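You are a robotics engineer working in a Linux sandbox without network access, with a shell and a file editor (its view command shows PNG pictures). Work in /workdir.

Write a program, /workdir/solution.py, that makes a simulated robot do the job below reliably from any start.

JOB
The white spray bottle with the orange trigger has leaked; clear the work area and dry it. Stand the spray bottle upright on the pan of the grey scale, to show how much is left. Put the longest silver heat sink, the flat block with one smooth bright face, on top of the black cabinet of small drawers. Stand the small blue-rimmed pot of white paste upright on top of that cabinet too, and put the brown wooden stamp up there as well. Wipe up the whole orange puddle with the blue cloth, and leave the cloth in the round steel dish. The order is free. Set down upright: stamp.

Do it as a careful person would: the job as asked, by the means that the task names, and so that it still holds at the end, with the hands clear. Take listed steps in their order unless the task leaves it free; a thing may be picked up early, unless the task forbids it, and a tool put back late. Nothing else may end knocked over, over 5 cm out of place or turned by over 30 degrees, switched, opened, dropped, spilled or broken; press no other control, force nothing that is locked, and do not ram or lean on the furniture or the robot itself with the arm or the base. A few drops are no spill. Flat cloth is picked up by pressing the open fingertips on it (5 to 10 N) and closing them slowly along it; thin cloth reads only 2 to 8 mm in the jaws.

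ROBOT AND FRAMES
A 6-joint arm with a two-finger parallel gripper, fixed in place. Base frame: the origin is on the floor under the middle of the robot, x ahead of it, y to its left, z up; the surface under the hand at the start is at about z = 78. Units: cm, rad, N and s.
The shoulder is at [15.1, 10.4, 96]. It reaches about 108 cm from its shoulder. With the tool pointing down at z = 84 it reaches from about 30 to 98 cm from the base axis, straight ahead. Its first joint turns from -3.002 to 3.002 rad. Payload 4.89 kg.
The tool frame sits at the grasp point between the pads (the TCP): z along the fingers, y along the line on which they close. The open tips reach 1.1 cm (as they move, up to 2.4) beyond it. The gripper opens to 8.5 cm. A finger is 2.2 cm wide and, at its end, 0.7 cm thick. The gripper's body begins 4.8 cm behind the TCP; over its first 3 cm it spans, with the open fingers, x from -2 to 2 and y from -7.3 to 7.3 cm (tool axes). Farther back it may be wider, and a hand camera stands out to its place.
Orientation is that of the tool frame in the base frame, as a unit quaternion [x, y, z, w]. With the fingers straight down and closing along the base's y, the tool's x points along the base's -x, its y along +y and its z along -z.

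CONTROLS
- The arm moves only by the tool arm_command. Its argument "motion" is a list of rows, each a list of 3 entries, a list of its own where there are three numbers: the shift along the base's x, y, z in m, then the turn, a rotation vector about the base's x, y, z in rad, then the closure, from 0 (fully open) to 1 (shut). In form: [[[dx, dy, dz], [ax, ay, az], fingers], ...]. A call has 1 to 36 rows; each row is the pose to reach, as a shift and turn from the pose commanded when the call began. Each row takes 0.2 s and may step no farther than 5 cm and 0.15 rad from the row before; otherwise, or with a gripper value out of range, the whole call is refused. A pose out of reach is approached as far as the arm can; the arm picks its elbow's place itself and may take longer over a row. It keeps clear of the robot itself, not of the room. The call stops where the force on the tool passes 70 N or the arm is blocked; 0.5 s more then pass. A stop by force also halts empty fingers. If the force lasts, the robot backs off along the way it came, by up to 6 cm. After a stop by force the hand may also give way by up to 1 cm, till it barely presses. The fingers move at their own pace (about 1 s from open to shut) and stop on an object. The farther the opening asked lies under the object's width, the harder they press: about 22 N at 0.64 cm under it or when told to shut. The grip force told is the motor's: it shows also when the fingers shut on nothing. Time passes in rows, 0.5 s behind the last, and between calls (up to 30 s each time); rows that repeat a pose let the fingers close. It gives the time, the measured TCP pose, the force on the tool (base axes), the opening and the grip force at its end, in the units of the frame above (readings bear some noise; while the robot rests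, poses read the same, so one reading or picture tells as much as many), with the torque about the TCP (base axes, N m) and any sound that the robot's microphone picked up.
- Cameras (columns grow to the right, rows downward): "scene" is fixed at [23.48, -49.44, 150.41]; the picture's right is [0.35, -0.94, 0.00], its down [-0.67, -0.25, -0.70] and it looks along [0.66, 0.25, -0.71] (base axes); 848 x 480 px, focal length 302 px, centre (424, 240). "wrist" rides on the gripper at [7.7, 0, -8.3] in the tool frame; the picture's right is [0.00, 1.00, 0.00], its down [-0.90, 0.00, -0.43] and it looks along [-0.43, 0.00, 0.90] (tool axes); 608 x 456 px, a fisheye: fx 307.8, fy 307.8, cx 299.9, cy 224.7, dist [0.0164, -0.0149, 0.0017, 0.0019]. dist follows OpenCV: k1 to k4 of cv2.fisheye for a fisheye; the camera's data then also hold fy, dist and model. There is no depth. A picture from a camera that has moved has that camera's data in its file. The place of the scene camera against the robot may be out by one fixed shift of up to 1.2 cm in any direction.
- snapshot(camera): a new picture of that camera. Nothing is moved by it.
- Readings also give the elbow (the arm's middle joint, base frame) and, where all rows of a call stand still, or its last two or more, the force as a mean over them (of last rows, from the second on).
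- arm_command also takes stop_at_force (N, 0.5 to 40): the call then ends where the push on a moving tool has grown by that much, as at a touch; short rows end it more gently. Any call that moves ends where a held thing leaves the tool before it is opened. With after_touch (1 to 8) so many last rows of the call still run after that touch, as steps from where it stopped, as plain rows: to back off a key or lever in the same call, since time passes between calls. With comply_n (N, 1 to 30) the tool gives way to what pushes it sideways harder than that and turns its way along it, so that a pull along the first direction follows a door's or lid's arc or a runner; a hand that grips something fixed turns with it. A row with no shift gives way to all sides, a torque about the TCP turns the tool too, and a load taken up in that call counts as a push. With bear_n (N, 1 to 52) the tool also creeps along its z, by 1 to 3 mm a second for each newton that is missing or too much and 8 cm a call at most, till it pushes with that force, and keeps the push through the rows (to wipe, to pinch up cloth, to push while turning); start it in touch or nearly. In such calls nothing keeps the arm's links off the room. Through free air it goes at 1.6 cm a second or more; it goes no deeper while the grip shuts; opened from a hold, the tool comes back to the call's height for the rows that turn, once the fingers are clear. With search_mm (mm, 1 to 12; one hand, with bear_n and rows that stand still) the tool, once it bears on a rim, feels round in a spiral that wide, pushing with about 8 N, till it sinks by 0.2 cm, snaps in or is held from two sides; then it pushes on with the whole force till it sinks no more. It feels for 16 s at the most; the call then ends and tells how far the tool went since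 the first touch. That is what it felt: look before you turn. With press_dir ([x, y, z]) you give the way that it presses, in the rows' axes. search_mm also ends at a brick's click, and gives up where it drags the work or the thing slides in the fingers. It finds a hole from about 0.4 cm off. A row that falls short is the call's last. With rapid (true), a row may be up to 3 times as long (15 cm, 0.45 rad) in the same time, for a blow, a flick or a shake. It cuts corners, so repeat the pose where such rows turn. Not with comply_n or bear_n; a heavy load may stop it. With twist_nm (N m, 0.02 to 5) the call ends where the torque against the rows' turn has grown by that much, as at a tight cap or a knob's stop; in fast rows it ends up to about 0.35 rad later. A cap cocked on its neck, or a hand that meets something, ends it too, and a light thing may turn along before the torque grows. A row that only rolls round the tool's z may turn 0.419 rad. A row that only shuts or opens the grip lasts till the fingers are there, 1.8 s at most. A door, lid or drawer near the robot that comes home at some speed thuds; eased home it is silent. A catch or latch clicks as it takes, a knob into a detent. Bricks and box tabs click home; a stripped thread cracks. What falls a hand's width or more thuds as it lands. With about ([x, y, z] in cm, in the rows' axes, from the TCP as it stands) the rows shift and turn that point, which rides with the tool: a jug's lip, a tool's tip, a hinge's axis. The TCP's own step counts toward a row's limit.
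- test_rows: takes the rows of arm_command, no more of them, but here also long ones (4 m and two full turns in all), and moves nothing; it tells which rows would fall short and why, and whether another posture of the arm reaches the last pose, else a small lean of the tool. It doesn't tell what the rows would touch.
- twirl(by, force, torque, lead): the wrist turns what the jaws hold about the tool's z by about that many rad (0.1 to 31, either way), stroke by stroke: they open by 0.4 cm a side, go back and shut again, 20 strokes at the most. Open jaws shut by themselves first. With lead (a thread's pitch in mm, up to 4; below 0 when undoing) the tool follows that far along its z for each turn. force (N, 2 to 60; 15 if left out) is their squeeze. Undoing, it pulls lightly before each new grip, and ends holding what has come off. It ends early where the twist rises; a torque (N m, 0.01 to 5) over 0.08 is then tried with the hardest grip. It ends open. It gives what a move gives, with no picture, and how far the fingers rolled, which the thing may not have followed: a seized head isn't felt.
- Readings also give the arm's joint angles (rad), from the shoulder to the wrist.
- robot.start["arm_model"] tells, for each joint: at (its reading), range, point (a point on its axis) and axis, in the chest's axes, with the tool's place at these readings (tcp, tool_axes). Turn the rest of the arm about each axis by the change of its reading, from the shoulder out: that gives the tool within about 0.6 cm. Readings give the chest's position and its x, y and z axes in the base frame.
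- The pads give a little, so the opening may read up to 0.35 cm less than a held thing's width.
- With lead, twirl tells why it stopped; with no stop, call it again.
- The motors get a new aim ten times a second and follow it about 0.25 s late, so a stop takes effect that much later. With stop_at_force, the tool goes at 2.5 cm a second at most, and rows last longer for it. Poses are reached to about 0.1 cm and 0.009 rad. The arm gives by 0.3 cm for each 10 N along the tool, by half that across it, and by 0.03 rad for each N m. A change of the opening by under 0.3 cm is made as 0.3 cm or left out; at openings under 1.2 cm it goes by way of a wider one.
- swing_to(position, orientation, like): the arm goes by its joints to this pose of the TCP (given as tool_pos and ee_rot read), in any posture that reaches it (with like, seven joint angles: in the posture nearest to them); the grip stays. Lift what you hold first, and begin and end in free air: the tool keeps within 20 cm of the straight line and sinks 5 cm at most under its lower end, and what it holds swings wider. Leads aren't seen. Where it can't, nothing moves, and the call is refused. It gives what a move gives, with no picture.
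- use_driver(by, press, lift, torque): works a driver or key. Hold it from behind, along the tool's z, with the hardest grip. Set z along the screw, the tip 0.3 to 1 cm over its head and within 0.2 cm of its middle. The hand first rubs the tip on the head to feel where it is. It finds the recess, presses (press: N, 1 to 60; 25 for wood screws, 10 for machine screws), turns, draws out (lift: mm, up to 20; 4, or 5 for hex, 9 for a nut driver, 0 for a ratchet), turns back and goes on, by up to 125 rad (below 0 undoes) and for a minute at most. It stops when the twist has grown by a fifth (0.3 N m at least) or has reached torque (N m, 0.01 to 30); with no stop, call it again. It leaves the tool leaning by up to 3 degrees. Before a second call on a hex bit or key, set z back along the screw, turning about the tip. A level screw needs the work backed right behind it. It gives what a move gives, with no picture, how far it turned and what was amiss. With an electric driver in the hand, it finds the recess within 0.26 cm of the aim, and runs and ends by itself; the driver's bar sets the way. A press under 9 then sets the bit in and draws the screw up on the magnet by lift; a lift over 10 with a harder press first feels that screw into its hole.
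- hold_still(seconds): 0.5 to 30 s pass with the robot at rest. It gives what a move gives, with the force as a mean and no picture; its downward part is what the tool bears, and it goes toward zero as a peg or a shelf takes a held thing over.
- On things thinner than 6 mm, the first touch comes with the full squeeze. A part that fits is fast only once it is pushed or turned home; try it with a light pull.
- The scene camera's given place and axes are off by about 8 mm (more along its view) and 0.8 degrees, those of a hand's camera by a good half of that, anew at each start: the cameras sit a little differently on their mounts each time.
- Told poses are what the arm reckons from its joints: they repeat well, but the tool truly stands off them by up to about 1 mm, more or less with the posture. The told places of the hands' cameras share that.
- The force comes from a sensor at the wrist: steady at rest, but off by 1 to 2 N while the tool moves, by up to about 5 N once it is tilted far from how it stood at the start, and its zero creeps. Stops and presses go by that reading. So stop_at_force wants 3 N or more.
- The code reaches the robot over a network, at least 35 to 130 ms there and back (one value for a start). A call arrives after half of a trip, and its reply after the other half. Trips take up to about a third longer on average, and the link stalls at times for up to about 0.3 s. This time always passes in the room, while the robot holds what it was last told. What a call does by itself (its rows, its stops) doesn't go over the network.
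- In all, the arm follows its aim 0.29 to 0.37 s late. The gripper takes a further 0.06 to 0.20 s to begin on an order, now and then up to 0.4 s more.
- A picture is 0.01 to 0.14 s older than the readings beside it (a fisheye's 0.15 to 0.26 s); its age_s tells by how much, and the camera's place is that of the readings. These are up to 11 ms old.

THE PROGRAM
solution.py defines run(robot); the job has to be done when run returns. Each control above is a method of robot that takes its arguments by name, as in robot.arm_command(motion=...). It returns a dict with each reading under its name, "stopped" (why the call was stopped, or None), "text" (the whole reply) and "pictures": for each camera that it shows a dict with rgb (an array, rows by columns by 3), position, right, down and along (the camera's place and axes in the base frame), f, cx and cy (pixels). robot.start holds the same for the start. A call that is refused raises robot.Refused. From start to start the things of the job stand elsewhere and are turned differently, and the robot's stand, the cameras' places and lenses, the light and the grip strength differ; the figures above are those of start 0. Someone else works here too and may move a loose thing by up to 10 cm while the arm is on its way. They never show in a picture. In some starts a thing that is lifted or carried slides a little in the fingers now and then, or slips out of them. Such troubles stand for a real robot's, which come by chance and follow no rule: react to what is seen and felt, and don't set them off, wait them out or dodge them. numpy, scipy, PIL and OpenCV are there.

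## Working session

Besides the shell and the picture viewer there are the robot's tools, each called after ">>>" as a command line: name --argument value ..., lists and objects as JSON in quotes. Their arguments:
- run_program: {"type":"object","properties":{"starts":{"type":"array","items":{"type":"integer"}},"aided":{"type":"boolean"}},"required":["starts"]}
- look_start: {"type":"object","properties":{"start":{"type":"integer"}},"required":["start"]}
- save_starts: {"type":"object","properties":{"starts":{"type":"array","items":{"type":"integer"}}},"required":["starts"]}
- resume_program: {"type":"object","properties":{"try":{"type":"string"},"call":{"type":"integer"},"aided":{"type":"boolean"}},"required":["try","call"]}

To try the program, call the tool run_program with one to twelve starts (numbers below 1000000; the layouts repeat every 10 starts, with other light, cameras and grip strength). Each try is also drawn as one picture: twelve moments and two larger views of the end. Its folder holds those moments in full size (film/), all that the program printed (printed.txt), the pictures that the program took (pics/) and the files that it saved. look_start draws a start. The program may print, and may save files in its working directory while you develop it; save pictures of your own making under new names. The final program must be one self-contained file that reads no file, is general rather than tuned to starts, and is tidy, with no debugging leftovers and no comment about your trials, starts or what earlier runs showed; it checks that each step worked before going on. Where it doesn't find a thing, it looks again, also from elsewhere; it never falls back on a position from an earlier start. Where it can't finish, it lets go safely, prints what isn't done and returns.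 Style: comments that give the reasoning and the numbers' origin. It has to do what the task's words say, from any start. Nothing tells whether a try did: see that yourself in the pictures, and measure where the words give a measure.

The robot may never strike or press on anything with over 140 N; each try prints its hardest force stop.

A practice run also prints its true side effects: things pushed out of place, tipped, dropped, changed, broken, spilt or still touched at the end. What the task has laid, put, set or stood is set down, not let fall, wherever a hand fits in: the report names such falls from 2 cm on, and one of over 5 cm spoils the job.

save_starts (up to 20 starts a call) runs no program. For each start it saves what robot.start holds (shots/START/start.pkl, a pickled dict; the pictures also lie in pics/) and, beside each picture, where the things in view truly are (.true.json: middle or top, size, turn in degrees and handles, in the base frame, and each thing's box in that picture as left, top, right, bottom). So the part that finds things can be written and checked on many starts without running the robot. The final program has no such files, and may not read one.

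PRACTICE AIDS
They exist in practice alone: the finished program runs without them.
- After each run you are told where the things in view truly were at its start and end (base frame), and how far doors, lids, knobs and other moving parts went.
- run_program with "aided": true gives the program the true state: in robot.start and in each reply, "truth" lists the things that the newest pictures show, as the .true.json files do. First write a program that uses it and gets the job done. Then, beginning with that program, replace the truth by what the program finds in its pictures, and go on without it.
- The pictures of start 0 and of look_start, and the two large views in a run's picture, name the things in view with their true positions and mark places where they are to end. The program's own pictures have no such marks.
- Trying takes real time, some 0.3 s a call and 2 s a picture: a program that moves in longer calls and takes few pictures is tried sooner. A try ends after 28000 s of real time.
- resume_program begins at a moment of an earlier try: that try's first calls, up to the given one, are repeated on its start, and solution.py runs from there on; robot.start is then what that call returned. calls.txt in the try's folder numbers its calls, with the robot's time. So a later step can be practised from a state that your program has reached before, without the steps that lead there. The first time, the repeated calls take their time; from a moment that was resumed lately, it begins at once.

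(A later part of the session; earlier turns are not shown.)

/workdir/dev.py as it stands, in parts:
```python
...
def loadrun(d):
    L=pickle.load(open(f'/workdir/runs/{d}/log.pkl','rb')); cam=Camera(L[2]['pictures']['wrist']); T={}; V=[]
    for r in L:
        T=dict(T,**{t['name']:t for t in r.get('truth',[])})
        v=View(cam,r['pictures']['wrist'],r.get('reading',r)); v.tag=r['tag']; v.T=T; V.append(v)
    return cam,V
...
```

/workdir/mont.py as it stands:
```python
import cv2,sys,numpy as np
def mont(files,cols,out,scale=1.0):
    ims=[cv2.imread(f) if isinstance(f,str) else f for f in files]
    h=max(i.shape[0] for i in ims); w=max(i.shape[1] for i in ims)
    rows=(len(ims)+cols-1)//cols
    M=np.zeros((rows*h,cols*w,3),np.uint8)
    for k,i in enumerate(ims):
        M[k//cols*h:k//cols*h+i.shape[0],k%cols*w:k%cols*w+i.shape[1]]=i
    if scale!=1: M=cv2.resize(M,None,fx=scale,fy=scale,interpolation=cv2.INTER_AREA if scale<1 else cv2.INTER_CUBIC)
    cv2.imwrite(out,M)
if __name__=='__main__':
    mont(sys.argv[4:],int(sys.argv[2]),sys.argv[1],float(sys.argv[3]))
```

View /workdir/v/a.png

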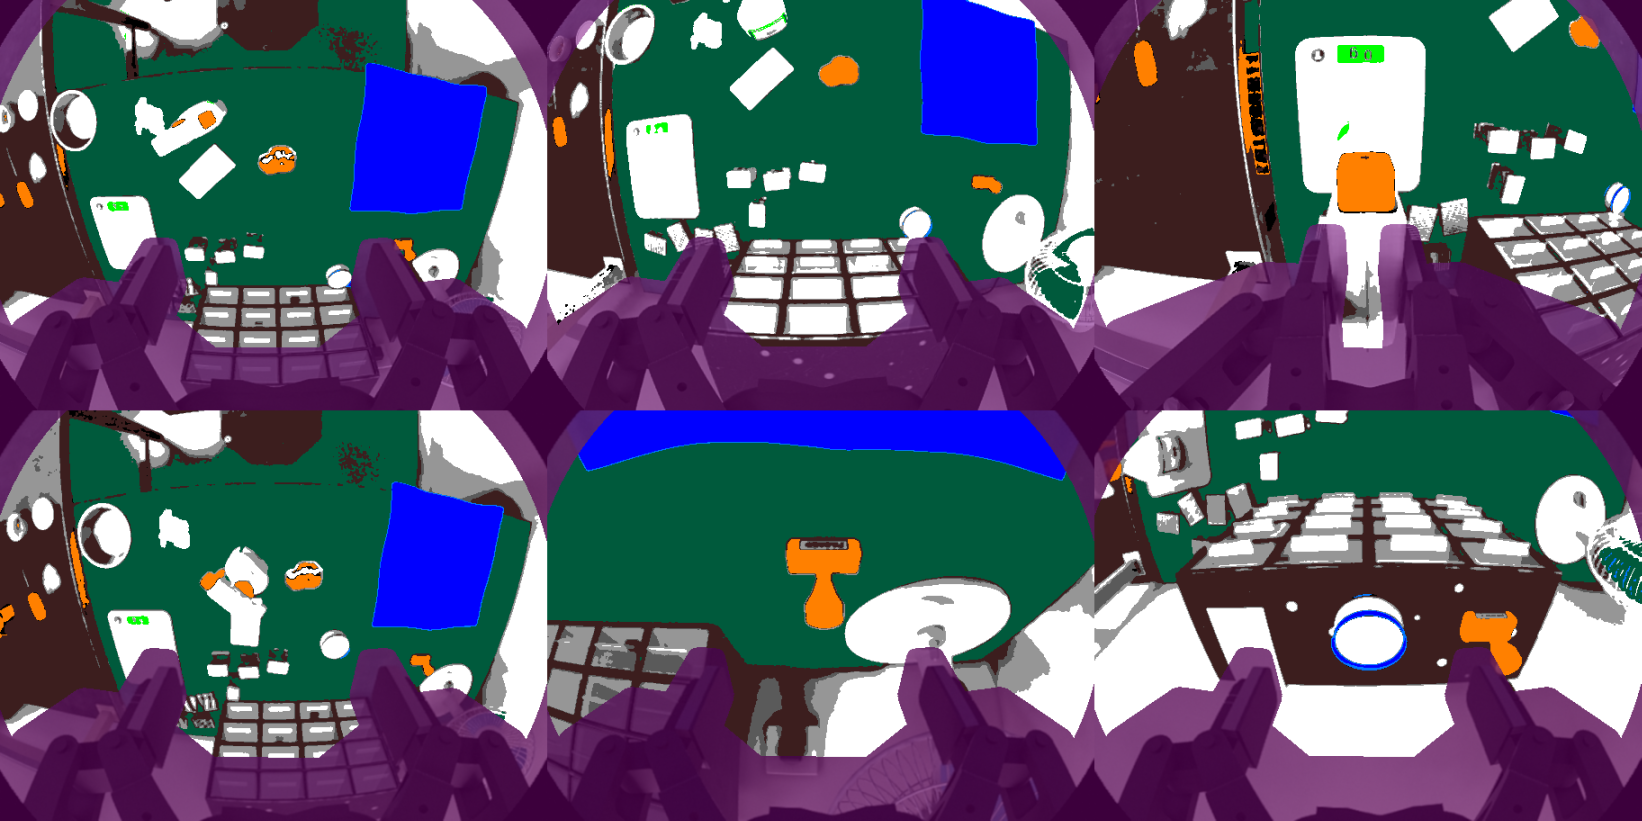

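```bash
cd /workdir && ls -la . src runs && cat src/head0.py src/arm.py
```

```text
.:
total 84
drwxr-xr-x  8 agent agent  4096 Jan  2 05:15 .
drwxr-xr-x 22 root  root   4096 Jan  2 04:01 ..
-rw-r--r--  1 agent agent  1857 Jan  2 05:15 dev.py
-rw-r--r--  1 agent agent   816 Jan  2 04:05 dump.py
-rw-r--r--  1 agent agent  1761 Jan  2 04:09 geo.py
-rw-r--r--  1 agent agent  1856 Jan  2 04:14 lib0.py
-rw-r--r--  1 agent agent   613 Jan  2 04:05 mont.py
drwxr-xr-x  2 agent agent  4096 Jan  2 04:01 pics
drwxr-xr-x 18 agent agent  4096 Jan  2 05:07 runs
-rw-r--r--  1 agent agent  2008 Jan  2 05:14 sec.py
drwxr-xr-x 22 agent agent  4096 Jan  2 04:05 shots
-rw-r--r--  1 agent agent   591 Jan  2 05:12 slips.py
-rw-r--r--  1 agent agent 12826 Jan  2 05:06 solution.py
drwxr-xr-x  2 agent agent  4096 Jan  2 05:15 src
drwxr-xr-x  3 agent agent  4096 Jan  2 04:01 start0
-rw-r--r--  1 agent agent  1320 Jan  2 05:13 stats.py
-rw-r--r--  1 agent agent   698 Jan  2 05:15 t1.py
drwxr-xr-x  2 agent agent  4096 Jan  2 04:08 v

runs:
total 72
drwxr-xr-x 18 agent agent 4096 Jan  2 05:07 .
drwxr-xr-x  8 agent agent 4096 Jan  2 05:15 ..
drwxr-xr-x  4 agent agent 4096 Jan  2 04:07 002_start0
drwxr-xr-x  4 agent agent 4096 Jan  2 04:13 003_start0
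drwxr-xr-x  4 agent agent 4096 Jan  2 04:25 004_start0
drwxr-xr-x  4 agent agent 4096 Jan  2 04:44 005_start0
drwxr-xr-x  4 agent agent 4096 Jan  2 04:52 006_start0
drwxr-xr-x  4 agent agent 4096 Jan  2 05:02 007_start0
drwxr-xr-x  4 agent agent 4096 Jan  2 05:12 008_start1
drwxr-xr-x  4 agent agent 4096 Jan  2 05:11 008_start10
drwxr-xr-x  4 agent agent 4096 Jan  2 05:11 008_start2
drwxr-xr-x  4 agent agent 4096 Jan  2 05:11 008_start3
drwxr-xr-x  4 agent agent 4096 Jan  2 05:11 008_start4
drwxr-xr-x  4 agent agent 4096 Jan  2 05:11 008_start5
drwxr-xr-x  4 agent agent 4096 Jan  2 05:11 008_start6
drwxr-xr-x  4 agent agent 4096 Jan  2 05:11 008_start7
drwxr-xr-x  4 agent agent 4096 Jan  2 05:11 008_start8
drwxr-xr-x  4 agent agent 4096 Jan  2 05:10 008_start9

src:
total 44
drwxr-xr-x 2 agent agent  4096 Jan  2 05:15 .
drwxr-xr-x 8 agent agent  4096 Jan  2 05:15 ..
-rw-r--r-- 1 agent agent  4716 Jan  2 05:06 aided.py
-rw-r--r-- 1 agent agent  7628 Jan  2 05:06 arm.py
-rw-r--r-- 1 agent agent   583 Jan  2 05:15 head0.py
-rw-r--r-- 1 agent agent 14524 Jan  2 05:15 vision.py
import math, pickle
from typing import NamedTuple
import cv2
import numpy as np
from scipy import ndimage
from scipy.optimize import least_squares
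from scipy.spatial.distance import cdist
from scipy.spatial.transform import Rotation
FULL_GAP=8.5; ROW_TURN=7.5; MAX_ROWS=36; BENCH_RED=-0.21; BENCH_BLUE=0.02
def wrap(a): return (a+180)%360-180
def turn_z(d):
    c,s=math.cos(math.radians(d)),math.sin(math.radians(d)); return np.array([[c,-s,0],[s,c,0],[0,0,1]])
def turn_y(d):
    c,s=math.cos(math.radians(d)),math.sin(math.radians(d)); return np.array([[c,0,s],[0,1,0],[-s,0,c]])
# --------------------------------------------------------------------------------------
# The arm
# --------------------------------------------------------------------------------------
class Pose(NamedTuple):
    """A pose of the TCP whose jaws close along a level line.

    yaw is the heading in degrees (0: jaws along the base's y, camera toward the robot). It is
    not wrapped, because it stands for the last joint's winding. lean, in degrees, swings the
    fingers from straight down toward that heading.
    """
    p: np.ndarray
    yaw: float = 0.0
    lean: float = 0.0

    @property
    def rot(self):
        """The tool's axes as columns."""
        return turn_z(self.yaw) @ turn_y(-self.lean) @ np.diag([-1.0, 1.0, -1.0])

    def shifted(self, x=0.0, y=0.0, z=0.0):
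        return self._replace(p=self.p + (x, y, z))

    def at_height(self, z):
        return self.shifted(z=z - self.p[2])

    def backed(self, distance):
        """The pose drawn back along the fingers."""
        return self._replace(p=self.p - distance * self.rot[:, 2])

    def toward(self, other, share):
        return Pose(*(a + (b - a) * share for a, b in zip(self, other)))


def pose(x, y, z, yaw=0.0, lean=0.0):
    return Pose(np.array([x, y, z], float), yaw, lean)


def tip_reach(gap):
    """How far the fingertips pass the TCP: 1.1 cm wide open, 2.4 cm shut, on their links' arc."""
    return 2.4 - 1.3 * (gap / FULL_GAP) ** 3


class Kinematics:
    """Closed-form posture (elbow up, wrist down) of the arm that robot.start describes."""

    def __init__(self, start):
        model = start["arm_model"]
        point = np.array(model["point"]) + start["chest position"]
        axis = np.array(model["axis"])
        tcp = np.array(model["tcp"]) + start["chest position"]
        side = axis[1]

        def in_plane(v):
            return np.linalg.norm(v - (v @ side) * side)

        self.base = point[0]
        self.upper = in_plane(point[3] - point[1])
        self.fore = in_plane(point[4] - point[3])
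        self.offset = (point[5] - point[0]) @ side
        self.wrist = abs((point[6] - point[5]) @ axis[5])
        self.hand = (tcp - point[5]) @ axis[6]
        self.roll_limit = np.degrees(model["range"][6][1])
        self.elbow_range = model["range"][3]

    def links(self, at):
        """Balls (x, y, z, radius) along the wrist and forearm, or None if `at` is out of reach."""
        tool_x, _, tool_z = at.rot.T
        wrist2 = at.p - self.hand * tool_z
        dx, dy = (wrist2 - self.base)[:2]
        radius = math.hypot(dx, dy)
        if radius < self.offset + 8:
            return None
        swing = math.atan2(dy, dx) - math.asin(self.offset / radius)
        out = np.array([math.cos(swing), math.sin(swing), 0.0])
        side = np.array([-out[1], out[0], 0.0])
        bend = np.cross(side, tool_z)
        if np.linalg.norm(bend) < 0.4:                      # near the wrist's singular line
            return None
        bend /= np.linalg.norm(bend)
        roll = math.degrees(math.atan2(np.cross(bend, tool_x) @ tool_z, bend @ tool_x))
        plain = math.degrees(swing) - at.yaw                # the roll if the hand were upright
        if abs(plain + wrap(roll - plain)) > self.roll_limit - 4:
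            return None
        wrist1 = wrist2 + self.wrist * bend
        span = wrist1 - self.offset * side - self.base
        length = np.linalg.norm(span)
        cosine = (length ** 2 - self.upper ** 2 - self.fore ** 2) / (2 * self.upper * self.fore)
        if not math.cos(self.elbow_range[1] - 0.1) < cosine < math.cos(self.elbow_range[0] + 0.25):
            return None
        rise = math.atan2(span[2], span @ out) + math.acos(
            (self.upper ** 2 + length ** 2 - self.fore ** 2) / (2 * self.upper * length))
        elbow = self.base + self.upper * (math.cos(rise) * out + [0, 0, math.sin(rise)])
        end = self.base + span
        # The hand has to stay off the arm's own column, shoulder and upper arm (radius 6 to 7.5).
        own = [self.base + (0, 0, h) for h in (-16, -8, 0)]
        own += [self.base + self.offset * side + (elbow - self.base) * s for s in np.linspace(0, 1, 7)]
        hand = [wrist1, wrist2, at.backed(16).p, at.backed(6).p, at.p + 8.4 * tool_x - 11 * tool_z]
        if cdist(own, hand).min() < 13.0:
            return None
        centres = [wrist2, wrist2 - 3 * tool_z, wrist1, wrist1 + 3 * bend, end, end - 3 * side]
        centres += [end + (elbow - end) * s for s in (0.2, 0.4, 0.6)]
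        return np.column_stack([centres, np.full(len(centres), 4.6)])


def hand_balls(at, gap):
    """Balls (x, y, z, radius) that cover the fingers, the gripper's body and its two boxes."""
    half, tip = gap / 2, tip_reach(gap)
    balls = [(0, 0, -z, 4.0) for z in (11, 14, 17, 20)]
    balls += [(0, 0, -7, 2.6), (8.4, 0, -11, 3.0), (-4, 0, -11.5, 2.2)]
    for s in (-1, 1):
        balls += [(x, s * (half + 0.4), z, 0.6) for x in (-0.6, 0.6) for z in (tip - 0.6, tip - 2.0)]
        balls += [(0, s * (half + 1.2), tip - 4.3, 1.5), (0, s * (3.2 + 0.55 * half), -5.8, 2.0)]
    balls = np.array(balls, float)
    balls[:, :3] = at.p + balls[:, :3] @ at.rot.T
    return balls


class Arm:
    """Moves by arm_command and keeps the newest readings."""

    def __init__(self, robot):
        self.robot = robot
        self.kinematics = Kinematics(robot.start)
        self.reading = robot.start
        self.closure = 0.0
        joints = robot.start["joint angles"]
        self._yaw = math.degrees(joints[0] - joints[6])

    @property
    def pose(self):
        _, tool_y, tool_z = Rotation.from_quat(self.reading["ee_rot"]).as_matrix().T
        yaw = self._yaw + wrap(math.degrees(math.atan2(-tool_y[0], tool_y[1])) - self._yaw)
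        lean = math.degrees(math.atan2(tool_z @ turn_z(yaw)[:, 0], -tool_z[2]))
        return Pose(np.array(self.reading["tool_pos"], float), yaw, lean)

    @property
    def gap(self):
        return self.reading["finger_gap"]

    def command(self, rows, **options):
        self.reading = self.robot.arm_command(motion=rows, **options)
        joints = self.reading["joint angles"]
        self._yaw = math.degrees(joints[0] - joints[6])
        return self.reading["stopped"]

    def move(self, *targets, step=4.0, **options):
        """Goes through the targets in rows of `step` cm at most; returns why it stopped early."""
        poses, last = [], self.pose
        for target in targets:
            turn = math.hypot(target.yaw - last.yaw, target.lean - last.lean)
            count = max(1, math.ceil(max(np.linalg.norm(target.p - last.p) / step, turn / ROW_TURN)))
            poses += [last.toward(target, (k + 1) / count) for k in range(count)]
            last = target
        for first in range(0, len(poses), MAX_ROWS):
            here = np.array(self.reading["tool_pos"])
            back = Rotation.from_quat(self.reading["ee_rot"]).inv()
            rows = [[((q.p - here) / 100).tolist(),
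                     (Rotation.from_matrix(q.rot) * back).as_rotvec().tolist(), self.closure]
                    for q in poses[first:first + MAX_ROWS]]
            stopped = self.command(rows, **options)
            if stopped:
                return stopped
        return None

    def set_gap(self, gap):
        self.closure = float(np.clip(1 - gap / FULL_GAP, 0, 1))
        self.command([[[0, 0, 0], [0, 0, 0], self.closure]])

    def rest_force(self):
        """The upward force on the tool at rest, where the sensor is steady."""
        self.reading = self.robot.hold_still(seconds=0.5)
        return self.reading.get("mean force", self.reading["force"])[2]
```

```bash
cd /workdir && cat src/vision.py dev.py t1.py
```

```text
# --------------------------------------------------------------------------------------
# Pictures
# --------------------------------------------------------------------------------------
def log_ratios(rgb):
    """log(R/G), log(B/G) and G. The ratios hardly change with light and shade."""
    red, green, blue = cv2.split(cv2.GaussianBlur(rgb.astype(np.float32), (0, 0), 0.8) + 2)
    return np.log(red / green), np.log(blue / green), green


class Camera:
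    """What sets this run's wrist camera apart: its colour cast, its gain and its mounting error."""

    def __init__(self, picture):
        # The teal bench fills much of any view from above, so it serves as the grey card.
        red, blue, green = log_ratios(picture["rgb"])
        teal = (red < -0.12) & (red > -0.36) & (blue > -0.09) & (blue < 0.17) & (green > 40)
        self.cast = np.median(red[teal]) - BENCH_RED, np.median(blue[teal]) - BENCH_BLUE
        self.level = np.median(green[teal])
        self.shift = np.zeros(3)
        self.turn = np.eye(3)

    def colours(self, rgb):
        """Masks of the colours that the job's things have."""
        red, blue, green = log_ratios(rgb)
        red, blue, level = red - self.cast[0], blue - self.cast[1], green / self.level
        warm = red - blue
        bench = (red < BENCH_RED / 2) & (blue < 0.16)       # halfway from grey to teal
        plain = (abs(red) < -BENCH_RED / 2) & (abs(blue) < 0.16)
        masks = {
            "bench": bench,                                 # also the green floor beyond its edge
            "other": ~bench,
            "blue": (blue > 0.16) & (blue - red > 0.25),
            "cloth": (blue > 0.3) & (blue - red > 0.5),
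            "orange": (warm > 0.33) & (red > 0.1) & (level > 0.25),
            "light": plain & (level > 1.25),
            "white": plain & (level > 1.9),
            "grey": plain & (level > 0.95),
            "display": (blue < -0.06) & (red < -0.01) & (level > 1.3),
            "black": ~bench & (abs(blue) < 0.2) & (level < 0.85),
            "dim": ~bench & (abs(blue) < 0.2) & (level < 1.35),
        }
        return {name: mask.view(np.uint8) for name, mask in masks.items()}


class View:
    """One wrist picture: where it was taken from, its colours and the part the hand leaves free."""

    def __init__(self, camera, picture, reading):
        self.camera = camera
        self.rgb = picture["rgb"]
        self.told_place = np.array(picture["position"], float)
        self.told_axes = np.array([picture["right"], picture["down"], picture["along"]], float).T
        self.focal = np.array([picture["f"], picture["fy"]])
        self.centre = np.array([picture["cx"], picture["cy"]])
        self.dist = np.array(picture["dist"])
        self.colour = camera.colours(self.rgb)
        self.free = self._free_of_hand(reading)

    @property
    def place(self):
        return self.told_place + self.told_axes @ self.camera.shift

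    @property
    def axes(self):
        return self.told_axes @ self.camera.turn

    def _stretch(self, angle):
        k1, k2, k3, k4 = self.dist
        square = angle * angle
        return 1 + square * (k1 + square * (k2 + square * (k3 + square * k4)))

    def project(self, points):
        local = (points - self.place) @ self.axes
        radius = np.hypot(local[..., 0], local[..., 1]) + 1e-9
        angle = np.minimum(np.arctan2(radius, local[..., 2]), 1.4)
        return local[..., :2] * (angle * self._stretch(angle) / radius)[..., None] * self.focal + self.centre

    def on_level(self, pixels, z):
        """Where the rays through these pixels meet the level plane at height z."""
        flat = (np.asarray(pixels, float) - self.centre) / self.focal
        radius = np.hypot(flat[..., 0], flat[..., 1]) + 1e-9
        angle = radius / self._stretch(radius / self._stretch(radius))
        rays = np.concatenate([flat * (np.sin(angle) / radius)[..., None], np.cos(angle)[..., None]], -1)
        rays = rays @ self.axes.T
        return self.place + rays * (z - self.place[2]) / rays[..., 2:]

    def sample(self, points, *images):
        """The images' values at a grid of points; 0 outside the picture."""
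        pixels = self.project(points).astype(np.float32)
        return [cv2.remap(image, pixels, None, cv2.INTER_LINEAR) for image in images]

    def hide(self, points, margin=10):
        """Takes the outline of these points, and `margin` pixels around it, out of the free part."""
        outline = cv2.convexHull(self.project(points).round().astype(np.int32))
        cv2.fillConvexPoly(self.free, outline, 0)
        cv2.polylines(self.free, [outline], True, 0, 2 * margin)

    def _free_of_hand(self, reading):
        self.free = np.zeros(self.rgb.shape[:2], np.uint8)
        cv2.circle(self.free, tuple(self.centre.astype(int).tolist()), 318, 1, -1)   # the lens's circle
        half, tip = reading["finger_gap"] / 2, tip_reach(reading["finger_gap"])
        pieces = [box((-2, 2), (-4.5, 4.5), (-6, -5.2))]
        for s in (-1, 1):
            knuckle = box((-1.6, 1.6), (s * half, s * (half + 2.2)), (tip - 4.6, tip - 3.4))
            pieces += [box((-1.1, 1.1), (s * half, s * (half + 0.9)), (tip - 3.8, tip)),
                       np.vstack([knuckle, box((-2, 2), (s * 0.8, s * 7.3), (-6.5, -5))])]
        tool = Rotation.from_quat(reading["ee_rot"]).as_matrix()
        for piece in pieces:
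            self.hide(reading["tool_pos"] + piece @ tool.T)
        return self.free


class Grid:
    """A level raster; rows run along the base's x, columns along its y."""

    def __init__(self, low, high, cell):
        self.low, self.cell = np.array(low[:2], float), cell
        x, y = np.meshgrid(*(np.arange(a, b, cell) for a, b in zip(self.low, high[:2])), indexing="ij")
        self.xy = np.dstack([x, y])

    @classmethod
    def around(cls, place, radius, cell):
        return cls(np.array(place[:2]) - radius, np.array(place[:2]) + radius, cell)

    def at(self, z):
        return np.dstack([self.xy, np.full(self.xy.shape[:2], z)])

    def share(self, views, colour, z):
        """For each cell at height z: the share of views that show the colour, and how many see it."""
        points, hits, seen = self.at(z), 0.0, 0.0
        for view in views:
            hit, free = view.sample(points, view.colour[colour], view.free)
            hits, seen = hits + hit * free, seen + free
        return (hits / np.maximum(seen, 1)).astype(np.float32), seen


# --------------------------------------------------------------------------------------
# The things, as convex parts in cm: origin in the middle of the foot, z up
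# --------------------------------------------------------------------------------------
def box(xs, ys, zs):
    return np.array([(x, y, z) for x in xs for y in ys for z in zs], float)


def ring(radius, z, width=None):
    angle = np.linspace(0, 2 * np.pi, 20, endpoint=False)
    return np.column_stack([radius * np.cos(angle), (width or radius) * np.sin(angle), np.full(20, z)])


def slab(length, width, zs, corner=0.0):
    """A block, with enough points along its edges to follow the fisheye's bending."""
    xs = np.linspace(corner - length / 2, length / 2 - corner, 7)
    ys = np.linspace(corner - width / 2, width / 2 - corner, 7)
    return np.vstack([box(xs, (-width / 2, width / 2), zs), box((-length / 2, length / 2), ys, zs)])


def joined(*point_sets):
    return np.vstack(point_sets)


class Shape(NamedTuple):
    name: str
    parts: list             # (colour or None, points); those listed later are drawn over the earlier
    weights: dict           # how much each colour counts in a match
    mark: tuple             # (colour, point, radius): a patch that a search can start from
    period: float = 360     # the turn after which it looks the same; 0 if it is round
    halo: float = 0.9       # the width of the border in which its colours must have ended


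# The nozzle points along -x.
BOTTLE = Shape("spray bottle", [
    (None, joined(ring(4.05, 0, 2.6), ring(4.05, 8, 2.6))),
    ("light", joined(ring(4.05, 8, 2.6), ring(4.0, 10, 2.6), ring(1.4, 15.2))),
    ("orange", joined(ring(1.65, 15.2), ring(1.65, 18.6))),
    ("orange", box((-4.6, -3.7), (-0.6, 0.6), (15.2, 19.4))),
    ("orange", box((-6.0, -4.5), (-0.75, 0.75), (20.3, 22.0))),
    ("light", np.array([(x, y, z) for y in (-1.2, 1.2) for x, z in
                        ((-4.4, 22.4), (2.3, 22.4), (3.9, 19.6), (3.9, 17.8), (-4.5, 19.6))]))],
    {"light": 0.55, "orange": 0.45}, ("light", (-1.0, 0, 22.0), 1.2), halo=0.7)
# The sink's fins mirror whatever is near, so only its face has a colour.
SINK = Shape("heat sink", [(None, slab(11.1, 5.8, (0, 2.8))), ("light", slab(11.1, 5.8, (2.8,)))],
             {"light": 1.0}, ("light", (0, 0, 2.8), 2.9), 180)
POT = Shape("paste pot", [
    ("blue", joined(ring(3.15, 0), ring(3.15, 0.6))),
    (None, joined(ring(3.1, 0.6), ring(3.1, 2.7))),
    ("blue", joined(ring(3.2, 2.7), ring(3.2, 3.4))),
    ("light", ring(2.9, 3.4))],
    {"light": 0.5, "blue": 0.5}, ("light", (0, 0, 3.3), 2.8), 0, halo=0.6)
STAMP = Shape("stamp", [
    ("orange", slab(2.6, 5.4, (0.3, 1.7))),
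    ("orange", joined(ring(0.5, 1.7), ring(0.55, 3.8))),
    ("orange", joined(ring(0.55, 3.6), ring(1.25, 5.5), ring(1.15, 6.6)))],
    {"orange": 1.0}, ("orange", (0, 0, 1.5), 1.3), 180)
DISH = Shape("steel dish", [(None, joined(ring(4.8, 0), ring(6.6, 5))), ("other", ring(6.6, 5))],
             {"other": 1.0}, ("other", (0, 0, 5), 6.6), 0, halo=1.5)
# The display and the tare button lie at the -x end, the pan takes up the rest.
SCALE = Shape("scale", [("grey", slab(21.5, 16.8, (1.8,), 1.2)),
                        ("display", box((-9.7, -7.3), (-3, 3), (1.8,)))],
              {"grey": 0.75, "display": 0.25}, ("grey", (0, 0, 1.8), 8.4), halo=1.5)
CABINET = Shape("cabinet", [("dim", slab(14.8, 38.8, (0, 10, 20, 30))), ("black", slab(14.8, 38.8, (30,)))],
                {"dim": 0.75, "black": 0.25}, ("dim", (-7.4, 0, 15), 12), 180, halo=2.0)


class Thing(NamedTuple):
    """A shape at a place, turned by yaw, and how well that matched the pictures (0 to 1)."""
    shape: Shape
    p: np.ndarray
    yaw: float = 0.0
    score: float = 0.0

    def world(self, points):
        return self.p + np.asarray(points, float) @ turn_z(self.yaw).T

    @property
    def points(self):
        return self.world(np.vstack([points for _, points in self.shape.parts]))


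def match(thing, view):
    """The overlap of the thing's drawn colours with the picture's, and how much of it shows."""
    shape = thing.shape
    pixels = view.project(thing.points)
    halo = max(2, round(shape.halo * view.focal[0] / np.linalg.norm(thing.p - view.place)))
    low = np.maximum(pixels.min(0) - halo - 1, 0).astype(int)
    high = np.minimum(pixels.max(0) + halo + 2, view.free.shape[::-1]).astype(int)
    if (high - low < 3).any():
        return 0.0, 0.0
    window = np.s_[low[1]:high[1], low[0]:high[0]]
    free = view.free[window]
    labels, near = np.zeros_like(free), np.zeros_like(free)
    colours = list(shape.weights)
    corners = ((pixels - low) * 16).round().astype(np.int32)
    first = 0
    for colour, points in shape.parts:
        outline = cv2.convexHull(corners[first:first + len(points)])
        first += len(points)
        cv2.fillConvexPoly(labels, outline, colours.index(colour) + 1 if colour else 255, shift=4)
        cv2.polylines(near, [outline], True, 1, 2 * halo, shift=4)
    border = near & free & (labels == 0)
    score = 0.0
    for index, colour in enumerate(colours):
        drawn, shown = free & (labels == index + 1), view.colour[colour][window]
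        union = cv2.countNonZero(drawn) + cv2.countNonZero(border & shown)
        score += shape.weights[colour] * cv2.countNonZero(drawn & shown) / max(union, 1)
    spots = pixels.round().astype(int)
    inside = ((spots >= 0) & (spots < view.free.shape[::-1])).all(1)
    return score, view.free[spots[inside, 1], spots[inside, 0]].sum() / len(spots)


def best_views(thing, views, count):
    """The views that show the thing whole and large."""
    shows = [match(thing, view)[1] for view in views]
    rank = [-s ** 3 / np.linalg.norm(thing.p - view.place) for s, view in zip(shows, views)]
    return [views[k] for k in np.argsort(rank)[:count] if shows[k] > 0.45]


def scored(thing, views):
    return thing._replace(score=float(np.mean([match(thing, view)[0] for view in views] or [0])))


def refine(thing, views, step=1.0, finest=0.05):
    """Slides and turns the thing on its support, in ever finer steps, to its best match."""
    size = np.linalg.norm(thing.points[:, :2] - thing.p[:2], axis=1).max()
    moves = [(1, 0, 0), (-1, 0, 0), (0, 1, 0), (0, -1, 0)]
    if thing.shape.period:
        moves += [(0, 0, 1), (0, 0, -1)]
    thing = scored(thing, views)
    while step >= finest:
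        before = thing.score
        for along, across, turn in moves:
            trial = scored(thing._replace(p=thing.world((along * step, across * step, 0)),
                                          yaw=thing.yaw + math.degrees(turn * step / size)), views)
            if trial.score > thing.score:
                thing = trial
        if thing.score < before + 1e-4:
            step /= 2
    return thing


def search(shape, views, grid, support):
    """The best match for the shape, standing at the height `support` anywhere on the grid."""
    colour, mark, radius = shape.mark
    share, seen = grid.share(views, colour, support + mark[2])
    share *= seen >= min(2, len(views))
    sigma = 0.6 * radius / grid.cell
    blob = cv2.GaussianBlur(share ** 2, (0, 0), sigma) - 0.7 * cv2.GaussianBlur(share ** 2, (0, 0), 2.5 * sigma)
    peaks = np.argwhere((blob == ndimage.maximum_filter(blob, int(3 * sigma) | 1)) & (blob > 0.03))
    starts = []
    for row, column in sorted(peaks, key=lambda peak: -blob[tuple(peak)])[:12]:
        place = np.append(grid.xy[row, column], support)
        turns = [Thing(shape, place - turn_z(yaw) @ (mark[0], mark[1], 0), yaw)
                 for yaw in np.arange(0, shape.period or 1, 20)]
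        seeing = best_views(turns[0], views, 4)
        best = max((scored(thing, seeing) for thing in turns), key=lambda thing: thing.score)
        starts.append(refine(best, seeing, max(1.0, radius / 3), max(0.5, radius / 6)))
    starts.sort(key=lambda thing: -thing.score)
    found = [refine(thing, best_views(thing, views, 4)) for thing in starts[:3]]
    return max(found, key=lambda thing: thing.score, default=Thing(shape, np.zeros(3)))
import time,sys,os
exec(''.join(open('/workdir/src/'+f+'.py').read() for f in ('head0','arm','vision')))
from mont import mont
np.set_printoptions(precision=2,suppress=True,linewidth=200)
TN={'spray bottle':'bench cleaner bottle','heat sink':'long heat sink','paste pot':'thermal paste pot','stamp':'rubber stamp','steel dish':'steel dish','scale':'parts scale pan','cabinet':'small parts cabinet top'}
def loadrun(d):
    L=pickle.load(open(f'/workdir/runs/{d}/log.pkl','rb')); cam=Camera(L[2]['pictures']['wrist']); T={}; V=[]
    for r in L:
        T=dict(T,**{t['name']:t for t in r.get('truth',[])})
        v=View(cam,r['pictures']['wrist'],r.get('reading',r)); v.tag=r['tag']; v.T=T; V.append(v)
    return cam,V
def truth(shape,T):
    t=T[TN[shape.name]]; y=t['yaw']
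    if shape is SCALE: return Thing(shape,np.array(t['top'])-[1.8,0,1.8],0)
    if shape is CABINET: return Thing(shape,np.array(t['top'])-[0,0,30],0)
    p=np.array(t['centre']); p[2]=t['foot_top_z'][0]
    if shape is BOTTLE: p=p+turn_z(y)@[1,0,0]
    if shape is STAMP: y+=90
    return Thing(shape,p,y)
def err(f,t):
    per=f.shape.period; e=(f.yaw-t.yaw+per/2)%per-per/2 if per else 0
    return f"{f.shape.name[-6:]:6} {f.score:.2f} ({f.p[0]-t.p[0]:+.1f},{f.p[1]-t.p[1]:+.1f},{e:+.0f})"
def draw(v,things=()):
    im=v.rgb[...,::-1].copy()
    for t in things:
        for c,p in t.shape.parts: cv2.polylines(im,[cv2.convexHull(v.project(t.world(p)).round().astype(np.int32))],True,(0,0,255),1)
    return im
def classes(v):
    im=np.zeros_like(v.rgb)
    for n,c in [('bench',(60,90,0)),('dim',(90,90,90)),('black',(30,30,60)),('grey',(150,150,150)),('light',(255,255,255)),('blue',(255,120,0)),('cloth',(255,0,0)),('orange',(0,128,255)),('display',(0,255,0))]: im[v.colour[n]>0]=c
    im[v.free==0]=v.rgb[v.free==0][:,::-1]//2+np.array([60,0,60],np.uint8)
    return im
from dev import *
for s in range(1,11):
    cam,V=loadrun(f'008_start{s}'); S=[v for v in V if v.tag=='survey']; T=S[-1].T; out=[]; t0=time.time()
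    g=Grid((15,-65),(105,70),0.5)
    for sh in (BOTTLE,SINK,POT,STAMP,DISH,SCALE):
        out.append(err(search(sh,S,g,78),truth(sh,T)))
    out.append(err(search(CABINET,S[:3],Grid((55,-50),(120,50),1),78),truth(CABINET,T)))
    print(s,'|'.join(out),round(time.time()-t0))
    if s==1: ims=[classes(S[1]),classes(S[4]),classes([v for v in V if v.tag=='over bench cleaner bottle'][0])]
    if s==10: ims+=[classes(S[1]),classes([v for v in V if v.tag=='pre rubber stamp'][0]),classes([v for v in V if v.tag=='final'][0])]
mont(ims,3,'v/a.png',0.9)
```

```bash
cd /workdir && cat src/aided.py mont.py slips.py
```

```text
def run(robot):
    a=Arm(robot); K=a.kinematics; log=[dict(robot.start,tag='start')]; T={}; out=open('log.txt','w')
    def P(*x): print(*x,file=out,flush=True)
    def upd(r):
        for t in r['truth']:
            if 'small heat' in t['name'] or 'trigger' in t['name']: continue
            T[t['name']]=t
    upd(robot.start)
    def sn(tag):
        r=robot.snapshot(camera='wrist'); old=dict(T); upd(r); log.append(dict(r,tag=tag,reading=a.reading))
        for n,t in T.items():
            if n in old and 'centre' in t and np.linalg.norm(np.subtract(old[n]['centre'],t['centre']))>0.5 and n!=cur[0]:
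                P('   MOVED',tag,n,old[n]['centre'],t['centre'],old[n].get('yaw'),t.get('yaw'),t.get('tilt'))
    cur=[None]
    def br(tag,name=None):
        r=a.reading; s=''
        if name:
            t=T[name]; s=f"rel {((np.array(t['centre'])-a.pose.p)@a.pose.rot).round(1)} yaw {wrap(t['yaw']-a.pose.yaw):.0f} tilt {t['tilt']} c {t['centre']}"
        P(tag,r['time_s'],np.round(r['tool_pos'],1),'Fz',r['force'][2],'gap',r['finger_gap'],(r['stopped'] or '')[:90],s,r.get('sound',''),[l for l in r['text'].split('\n') if 'sound' in l or 'hear' in l] or '')
    a.move(a.pose.at_height(max(125,a.pose.p[2])))
    for q in [pose(42,-32,125),pose(42,0,125),pose(42,30,125)]: a.move(q); sn('survey')
    cab=np.array(T['small parts cabinet top']['top']); f=cab[0]-7.4; cy=cab[1]; o=cab-[94,7,108]
    for q in [pose(f-18,cy+23,123,0,-10),pose(f-18,cy-5,123,0,-10),pose(f-18,cy-33,123,0,-10),pose(f-12,cy-5,125,-170,0)]: a.move(q); sn('survey')
    def dist(X,skip):
        B=[(cab-[0,0,15],(7.4,19.4,15)),(o+[82,51,105],(6,14,14)),(o+[87,53,79],(9,9,3)),(o+[72,-5,81],(2.5,9,3)),(o+[79,-9,81],(2.5,2,3)),(o+[104,0,150],(10,70,16))]
        for n,h in [('bench cleaner bottle',(4.5,4.5,11.3)),('steel dish',(6.5,6.5,2.5))]:
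            if n!=skip: B.append((np.array(T[n]['centre']),h))
        return np.min([np.linalg.norm(np.maximum(np.abs(X-c)-h,0),axis=1) for c,h in B],axis=0)
    def plan(name,dz,yaws,leans):
        c=T[name]['centre']; best=None
        for y in yaws:
            for l in leans:
                g=pose(c[0],c[1],78+dz,y,l); cl=9
                for q in (g,g.backed(9),g.backed(9).at_height(120)):
                    L=K.links(q)
                    if L is None: cl=-99; break
                    b=np.vstack([L,hand_balls(q,8.5)]); cl=min(cl,(dist(b[:,:3],name)-b[:,3]).min())
                s=min(cl,2.5)-abs(y)/200-abs(l-leans[0])/30
                if best is None or s>best[0]: best=(s,cl,g)
        return best[2],best[1]
    def pp(name,dz,sym,leans,dest,zc):
        for attempt in range(3):
            t=T[name]
            if t['tilt']>10: P('TIPPED',t); return
            yaws=[t['yaw']+k*sym for k in range(-24,25) if abs(t['yaw']+k*sym)<220]
            g,cl=plan(name,dz,yaws,leans); P('==',name,'yaw',g.yaw,'lean',g.lean,'clear',round(cl,1))
            pre=g.backed(9)
            a.move(a.pose.at_height(max(a.pose.p[2],120)),pre.at_height(120)); sn('high '+name)
            if np.linalg.norm(np.subtract(T[name]['centre'],t['centre']))>0.5: continue
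            a.move(pre); sn('pre '+name)
            if np.linalg.norm(np.subtract(T[name]['centre'],t['centre']))>0.5: continue
            a.move(g,step=0.5,stop_at_force=10); sn('at '+name); br('at',name)
            if np.linalg.norm(np.subtract(T[name]['centre'],t['centre']))>1: a.move(pre); continue
            cur[0]=name
            a.set_gap(0); a.move(g.backed(5),step=1); sn('lift '+name); br('lift',name)
            d=pose(*(np.array(dest)+[0,0,dz]),0,g.lean)
            ok=True
            for tag,q in (('up',a.pose.at_height(zc)),('mid',a.pose.at_height(zc).toward(d.at_height(zc),0.5)),('over',d.at_height(zc))):
                if a.gap<1.5: ok=False; break
                a.move(q); sn(tag+' '+name); br(tag,name)
            if not ok or a.gap<1.5:
                a.set_gap(8.5); a.move(a.pose.at_height(max(112,a.pose.p[2]))); sn('lost '+name); br('LOST',name); cur[0]=None; continue
            a.move(d.shifted(z=2.5),step=1,stop_at_force=4) or a.move(d.shifted(z=-1),step=0.12,stop_at_force=4); sn('down '+name); br('down',name)
            a.set_gap(8.5); a.move(a.pose.backed(9),step=2); sn('done '+name); br('done',name); cur[0]=None
            return
    pp('bench cleaner bottle',21.2,180,[0],T['parts scale pan']['top'],109)
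    pp('long heat sink',2.6,180,[22,28,35],cab+[0,-12,0],116)
    pp('thermal paste pot',2.8,15,[22,28,35],cab+[-2,0,0],116)
    pp('rubber stamp',5.5,15,[22,28,35],cab+[-2,12,0],119)
    for q in [pose(f-2,cy,123,0,10),pose(f-12,cy-5,125,0,0),pose(f-12,cy-5,125,-170,0)]: a.move(q); sn('final')
    pickle.dump(log,open('log.pkl','wb'))
import cv2,sys,numpy as np
def mont(files,cols,out,scale=1.0):
    ims=[cv2.imread(f) if isinstance(f,str) else f for f in files]
    h=max(i.shape[0] for i in ims); w=max(i.shape[1] for i in ims)
    rows=(len(ims)+cols-1)//cols
    M=np.zeros((rows*h,cols*w,3),np.uint8)
    for k,i in enumerate(ims):
        M[k//cols*h:k//cols*h+i.shape[0],k%cols*w:k%cols*w+i.shape[1]]=i
    if scale!=1: M=cv2.resize(M,None,fx=scale,fy=scale,interpolation=cv2.INTER_AREA if scale<1 else cv2.INTER_CUBIC)
    cv2.imwrite(out,M)
if __name__=='__main__':
    mont(sys.argv[4:],int(sys.argv[2]),sys.argv[1],float(sys.argv[3]))
import sys,re,numpy as np
for f in sys.argv[1:]:
    ref=None;name=''
    for l in open(f):
        if l.startswith('=='): name=l.split()[1:4]; ref=None; continue
        m=re.search(r'rel \[(.*?)\] yaw (\S+) tilt (\S+)',l)
        if 'MOVED' in l and not re.search('capacitor|resistor|screw',l): print(f,l.strip()[:170])
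        if 'TIPPED' in l: print(f,l[:200])
        if not m or l.startswith('done'): continue
        v=np.array(m[1].split(),float)
        if ref is not None and (np.linalg.norm(v-ref)>0.25 or float(m[3])>3): print(f[9:-8],name[-1],ref,l.strip()[:170])
        ref=v
```

View /workdir/start0/pics/000_scene.png

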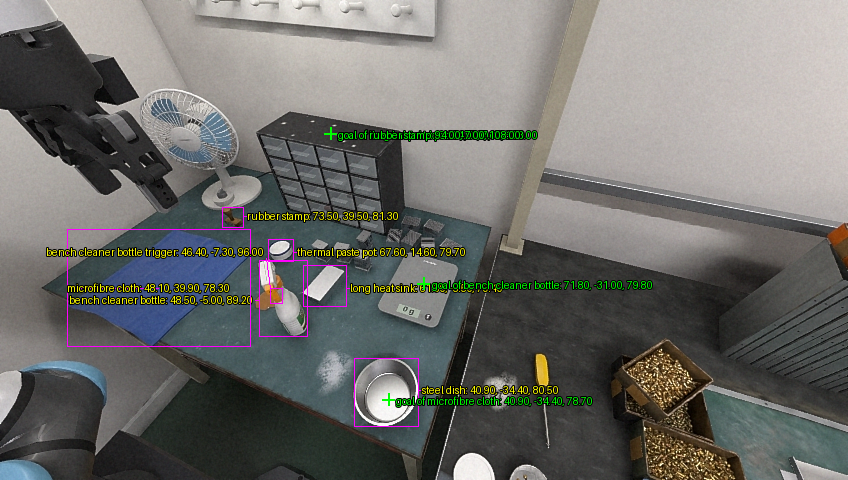

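```bash
cd /workdir && cat > t2.py <<'EOF'
from dev import *
s=sys.argv[1]
cam,V=loadrun(f'008_start{s}')
S=[v for v in V if v.tag in('start','survey')]+[v for v in V if v.tag=='final'][:1]
mont([v.rgb[...,::-1].copy() for v in S],3,'v/a.png',0.95)
EOF
python3 t2.py 3
```

```text
(no output)
```

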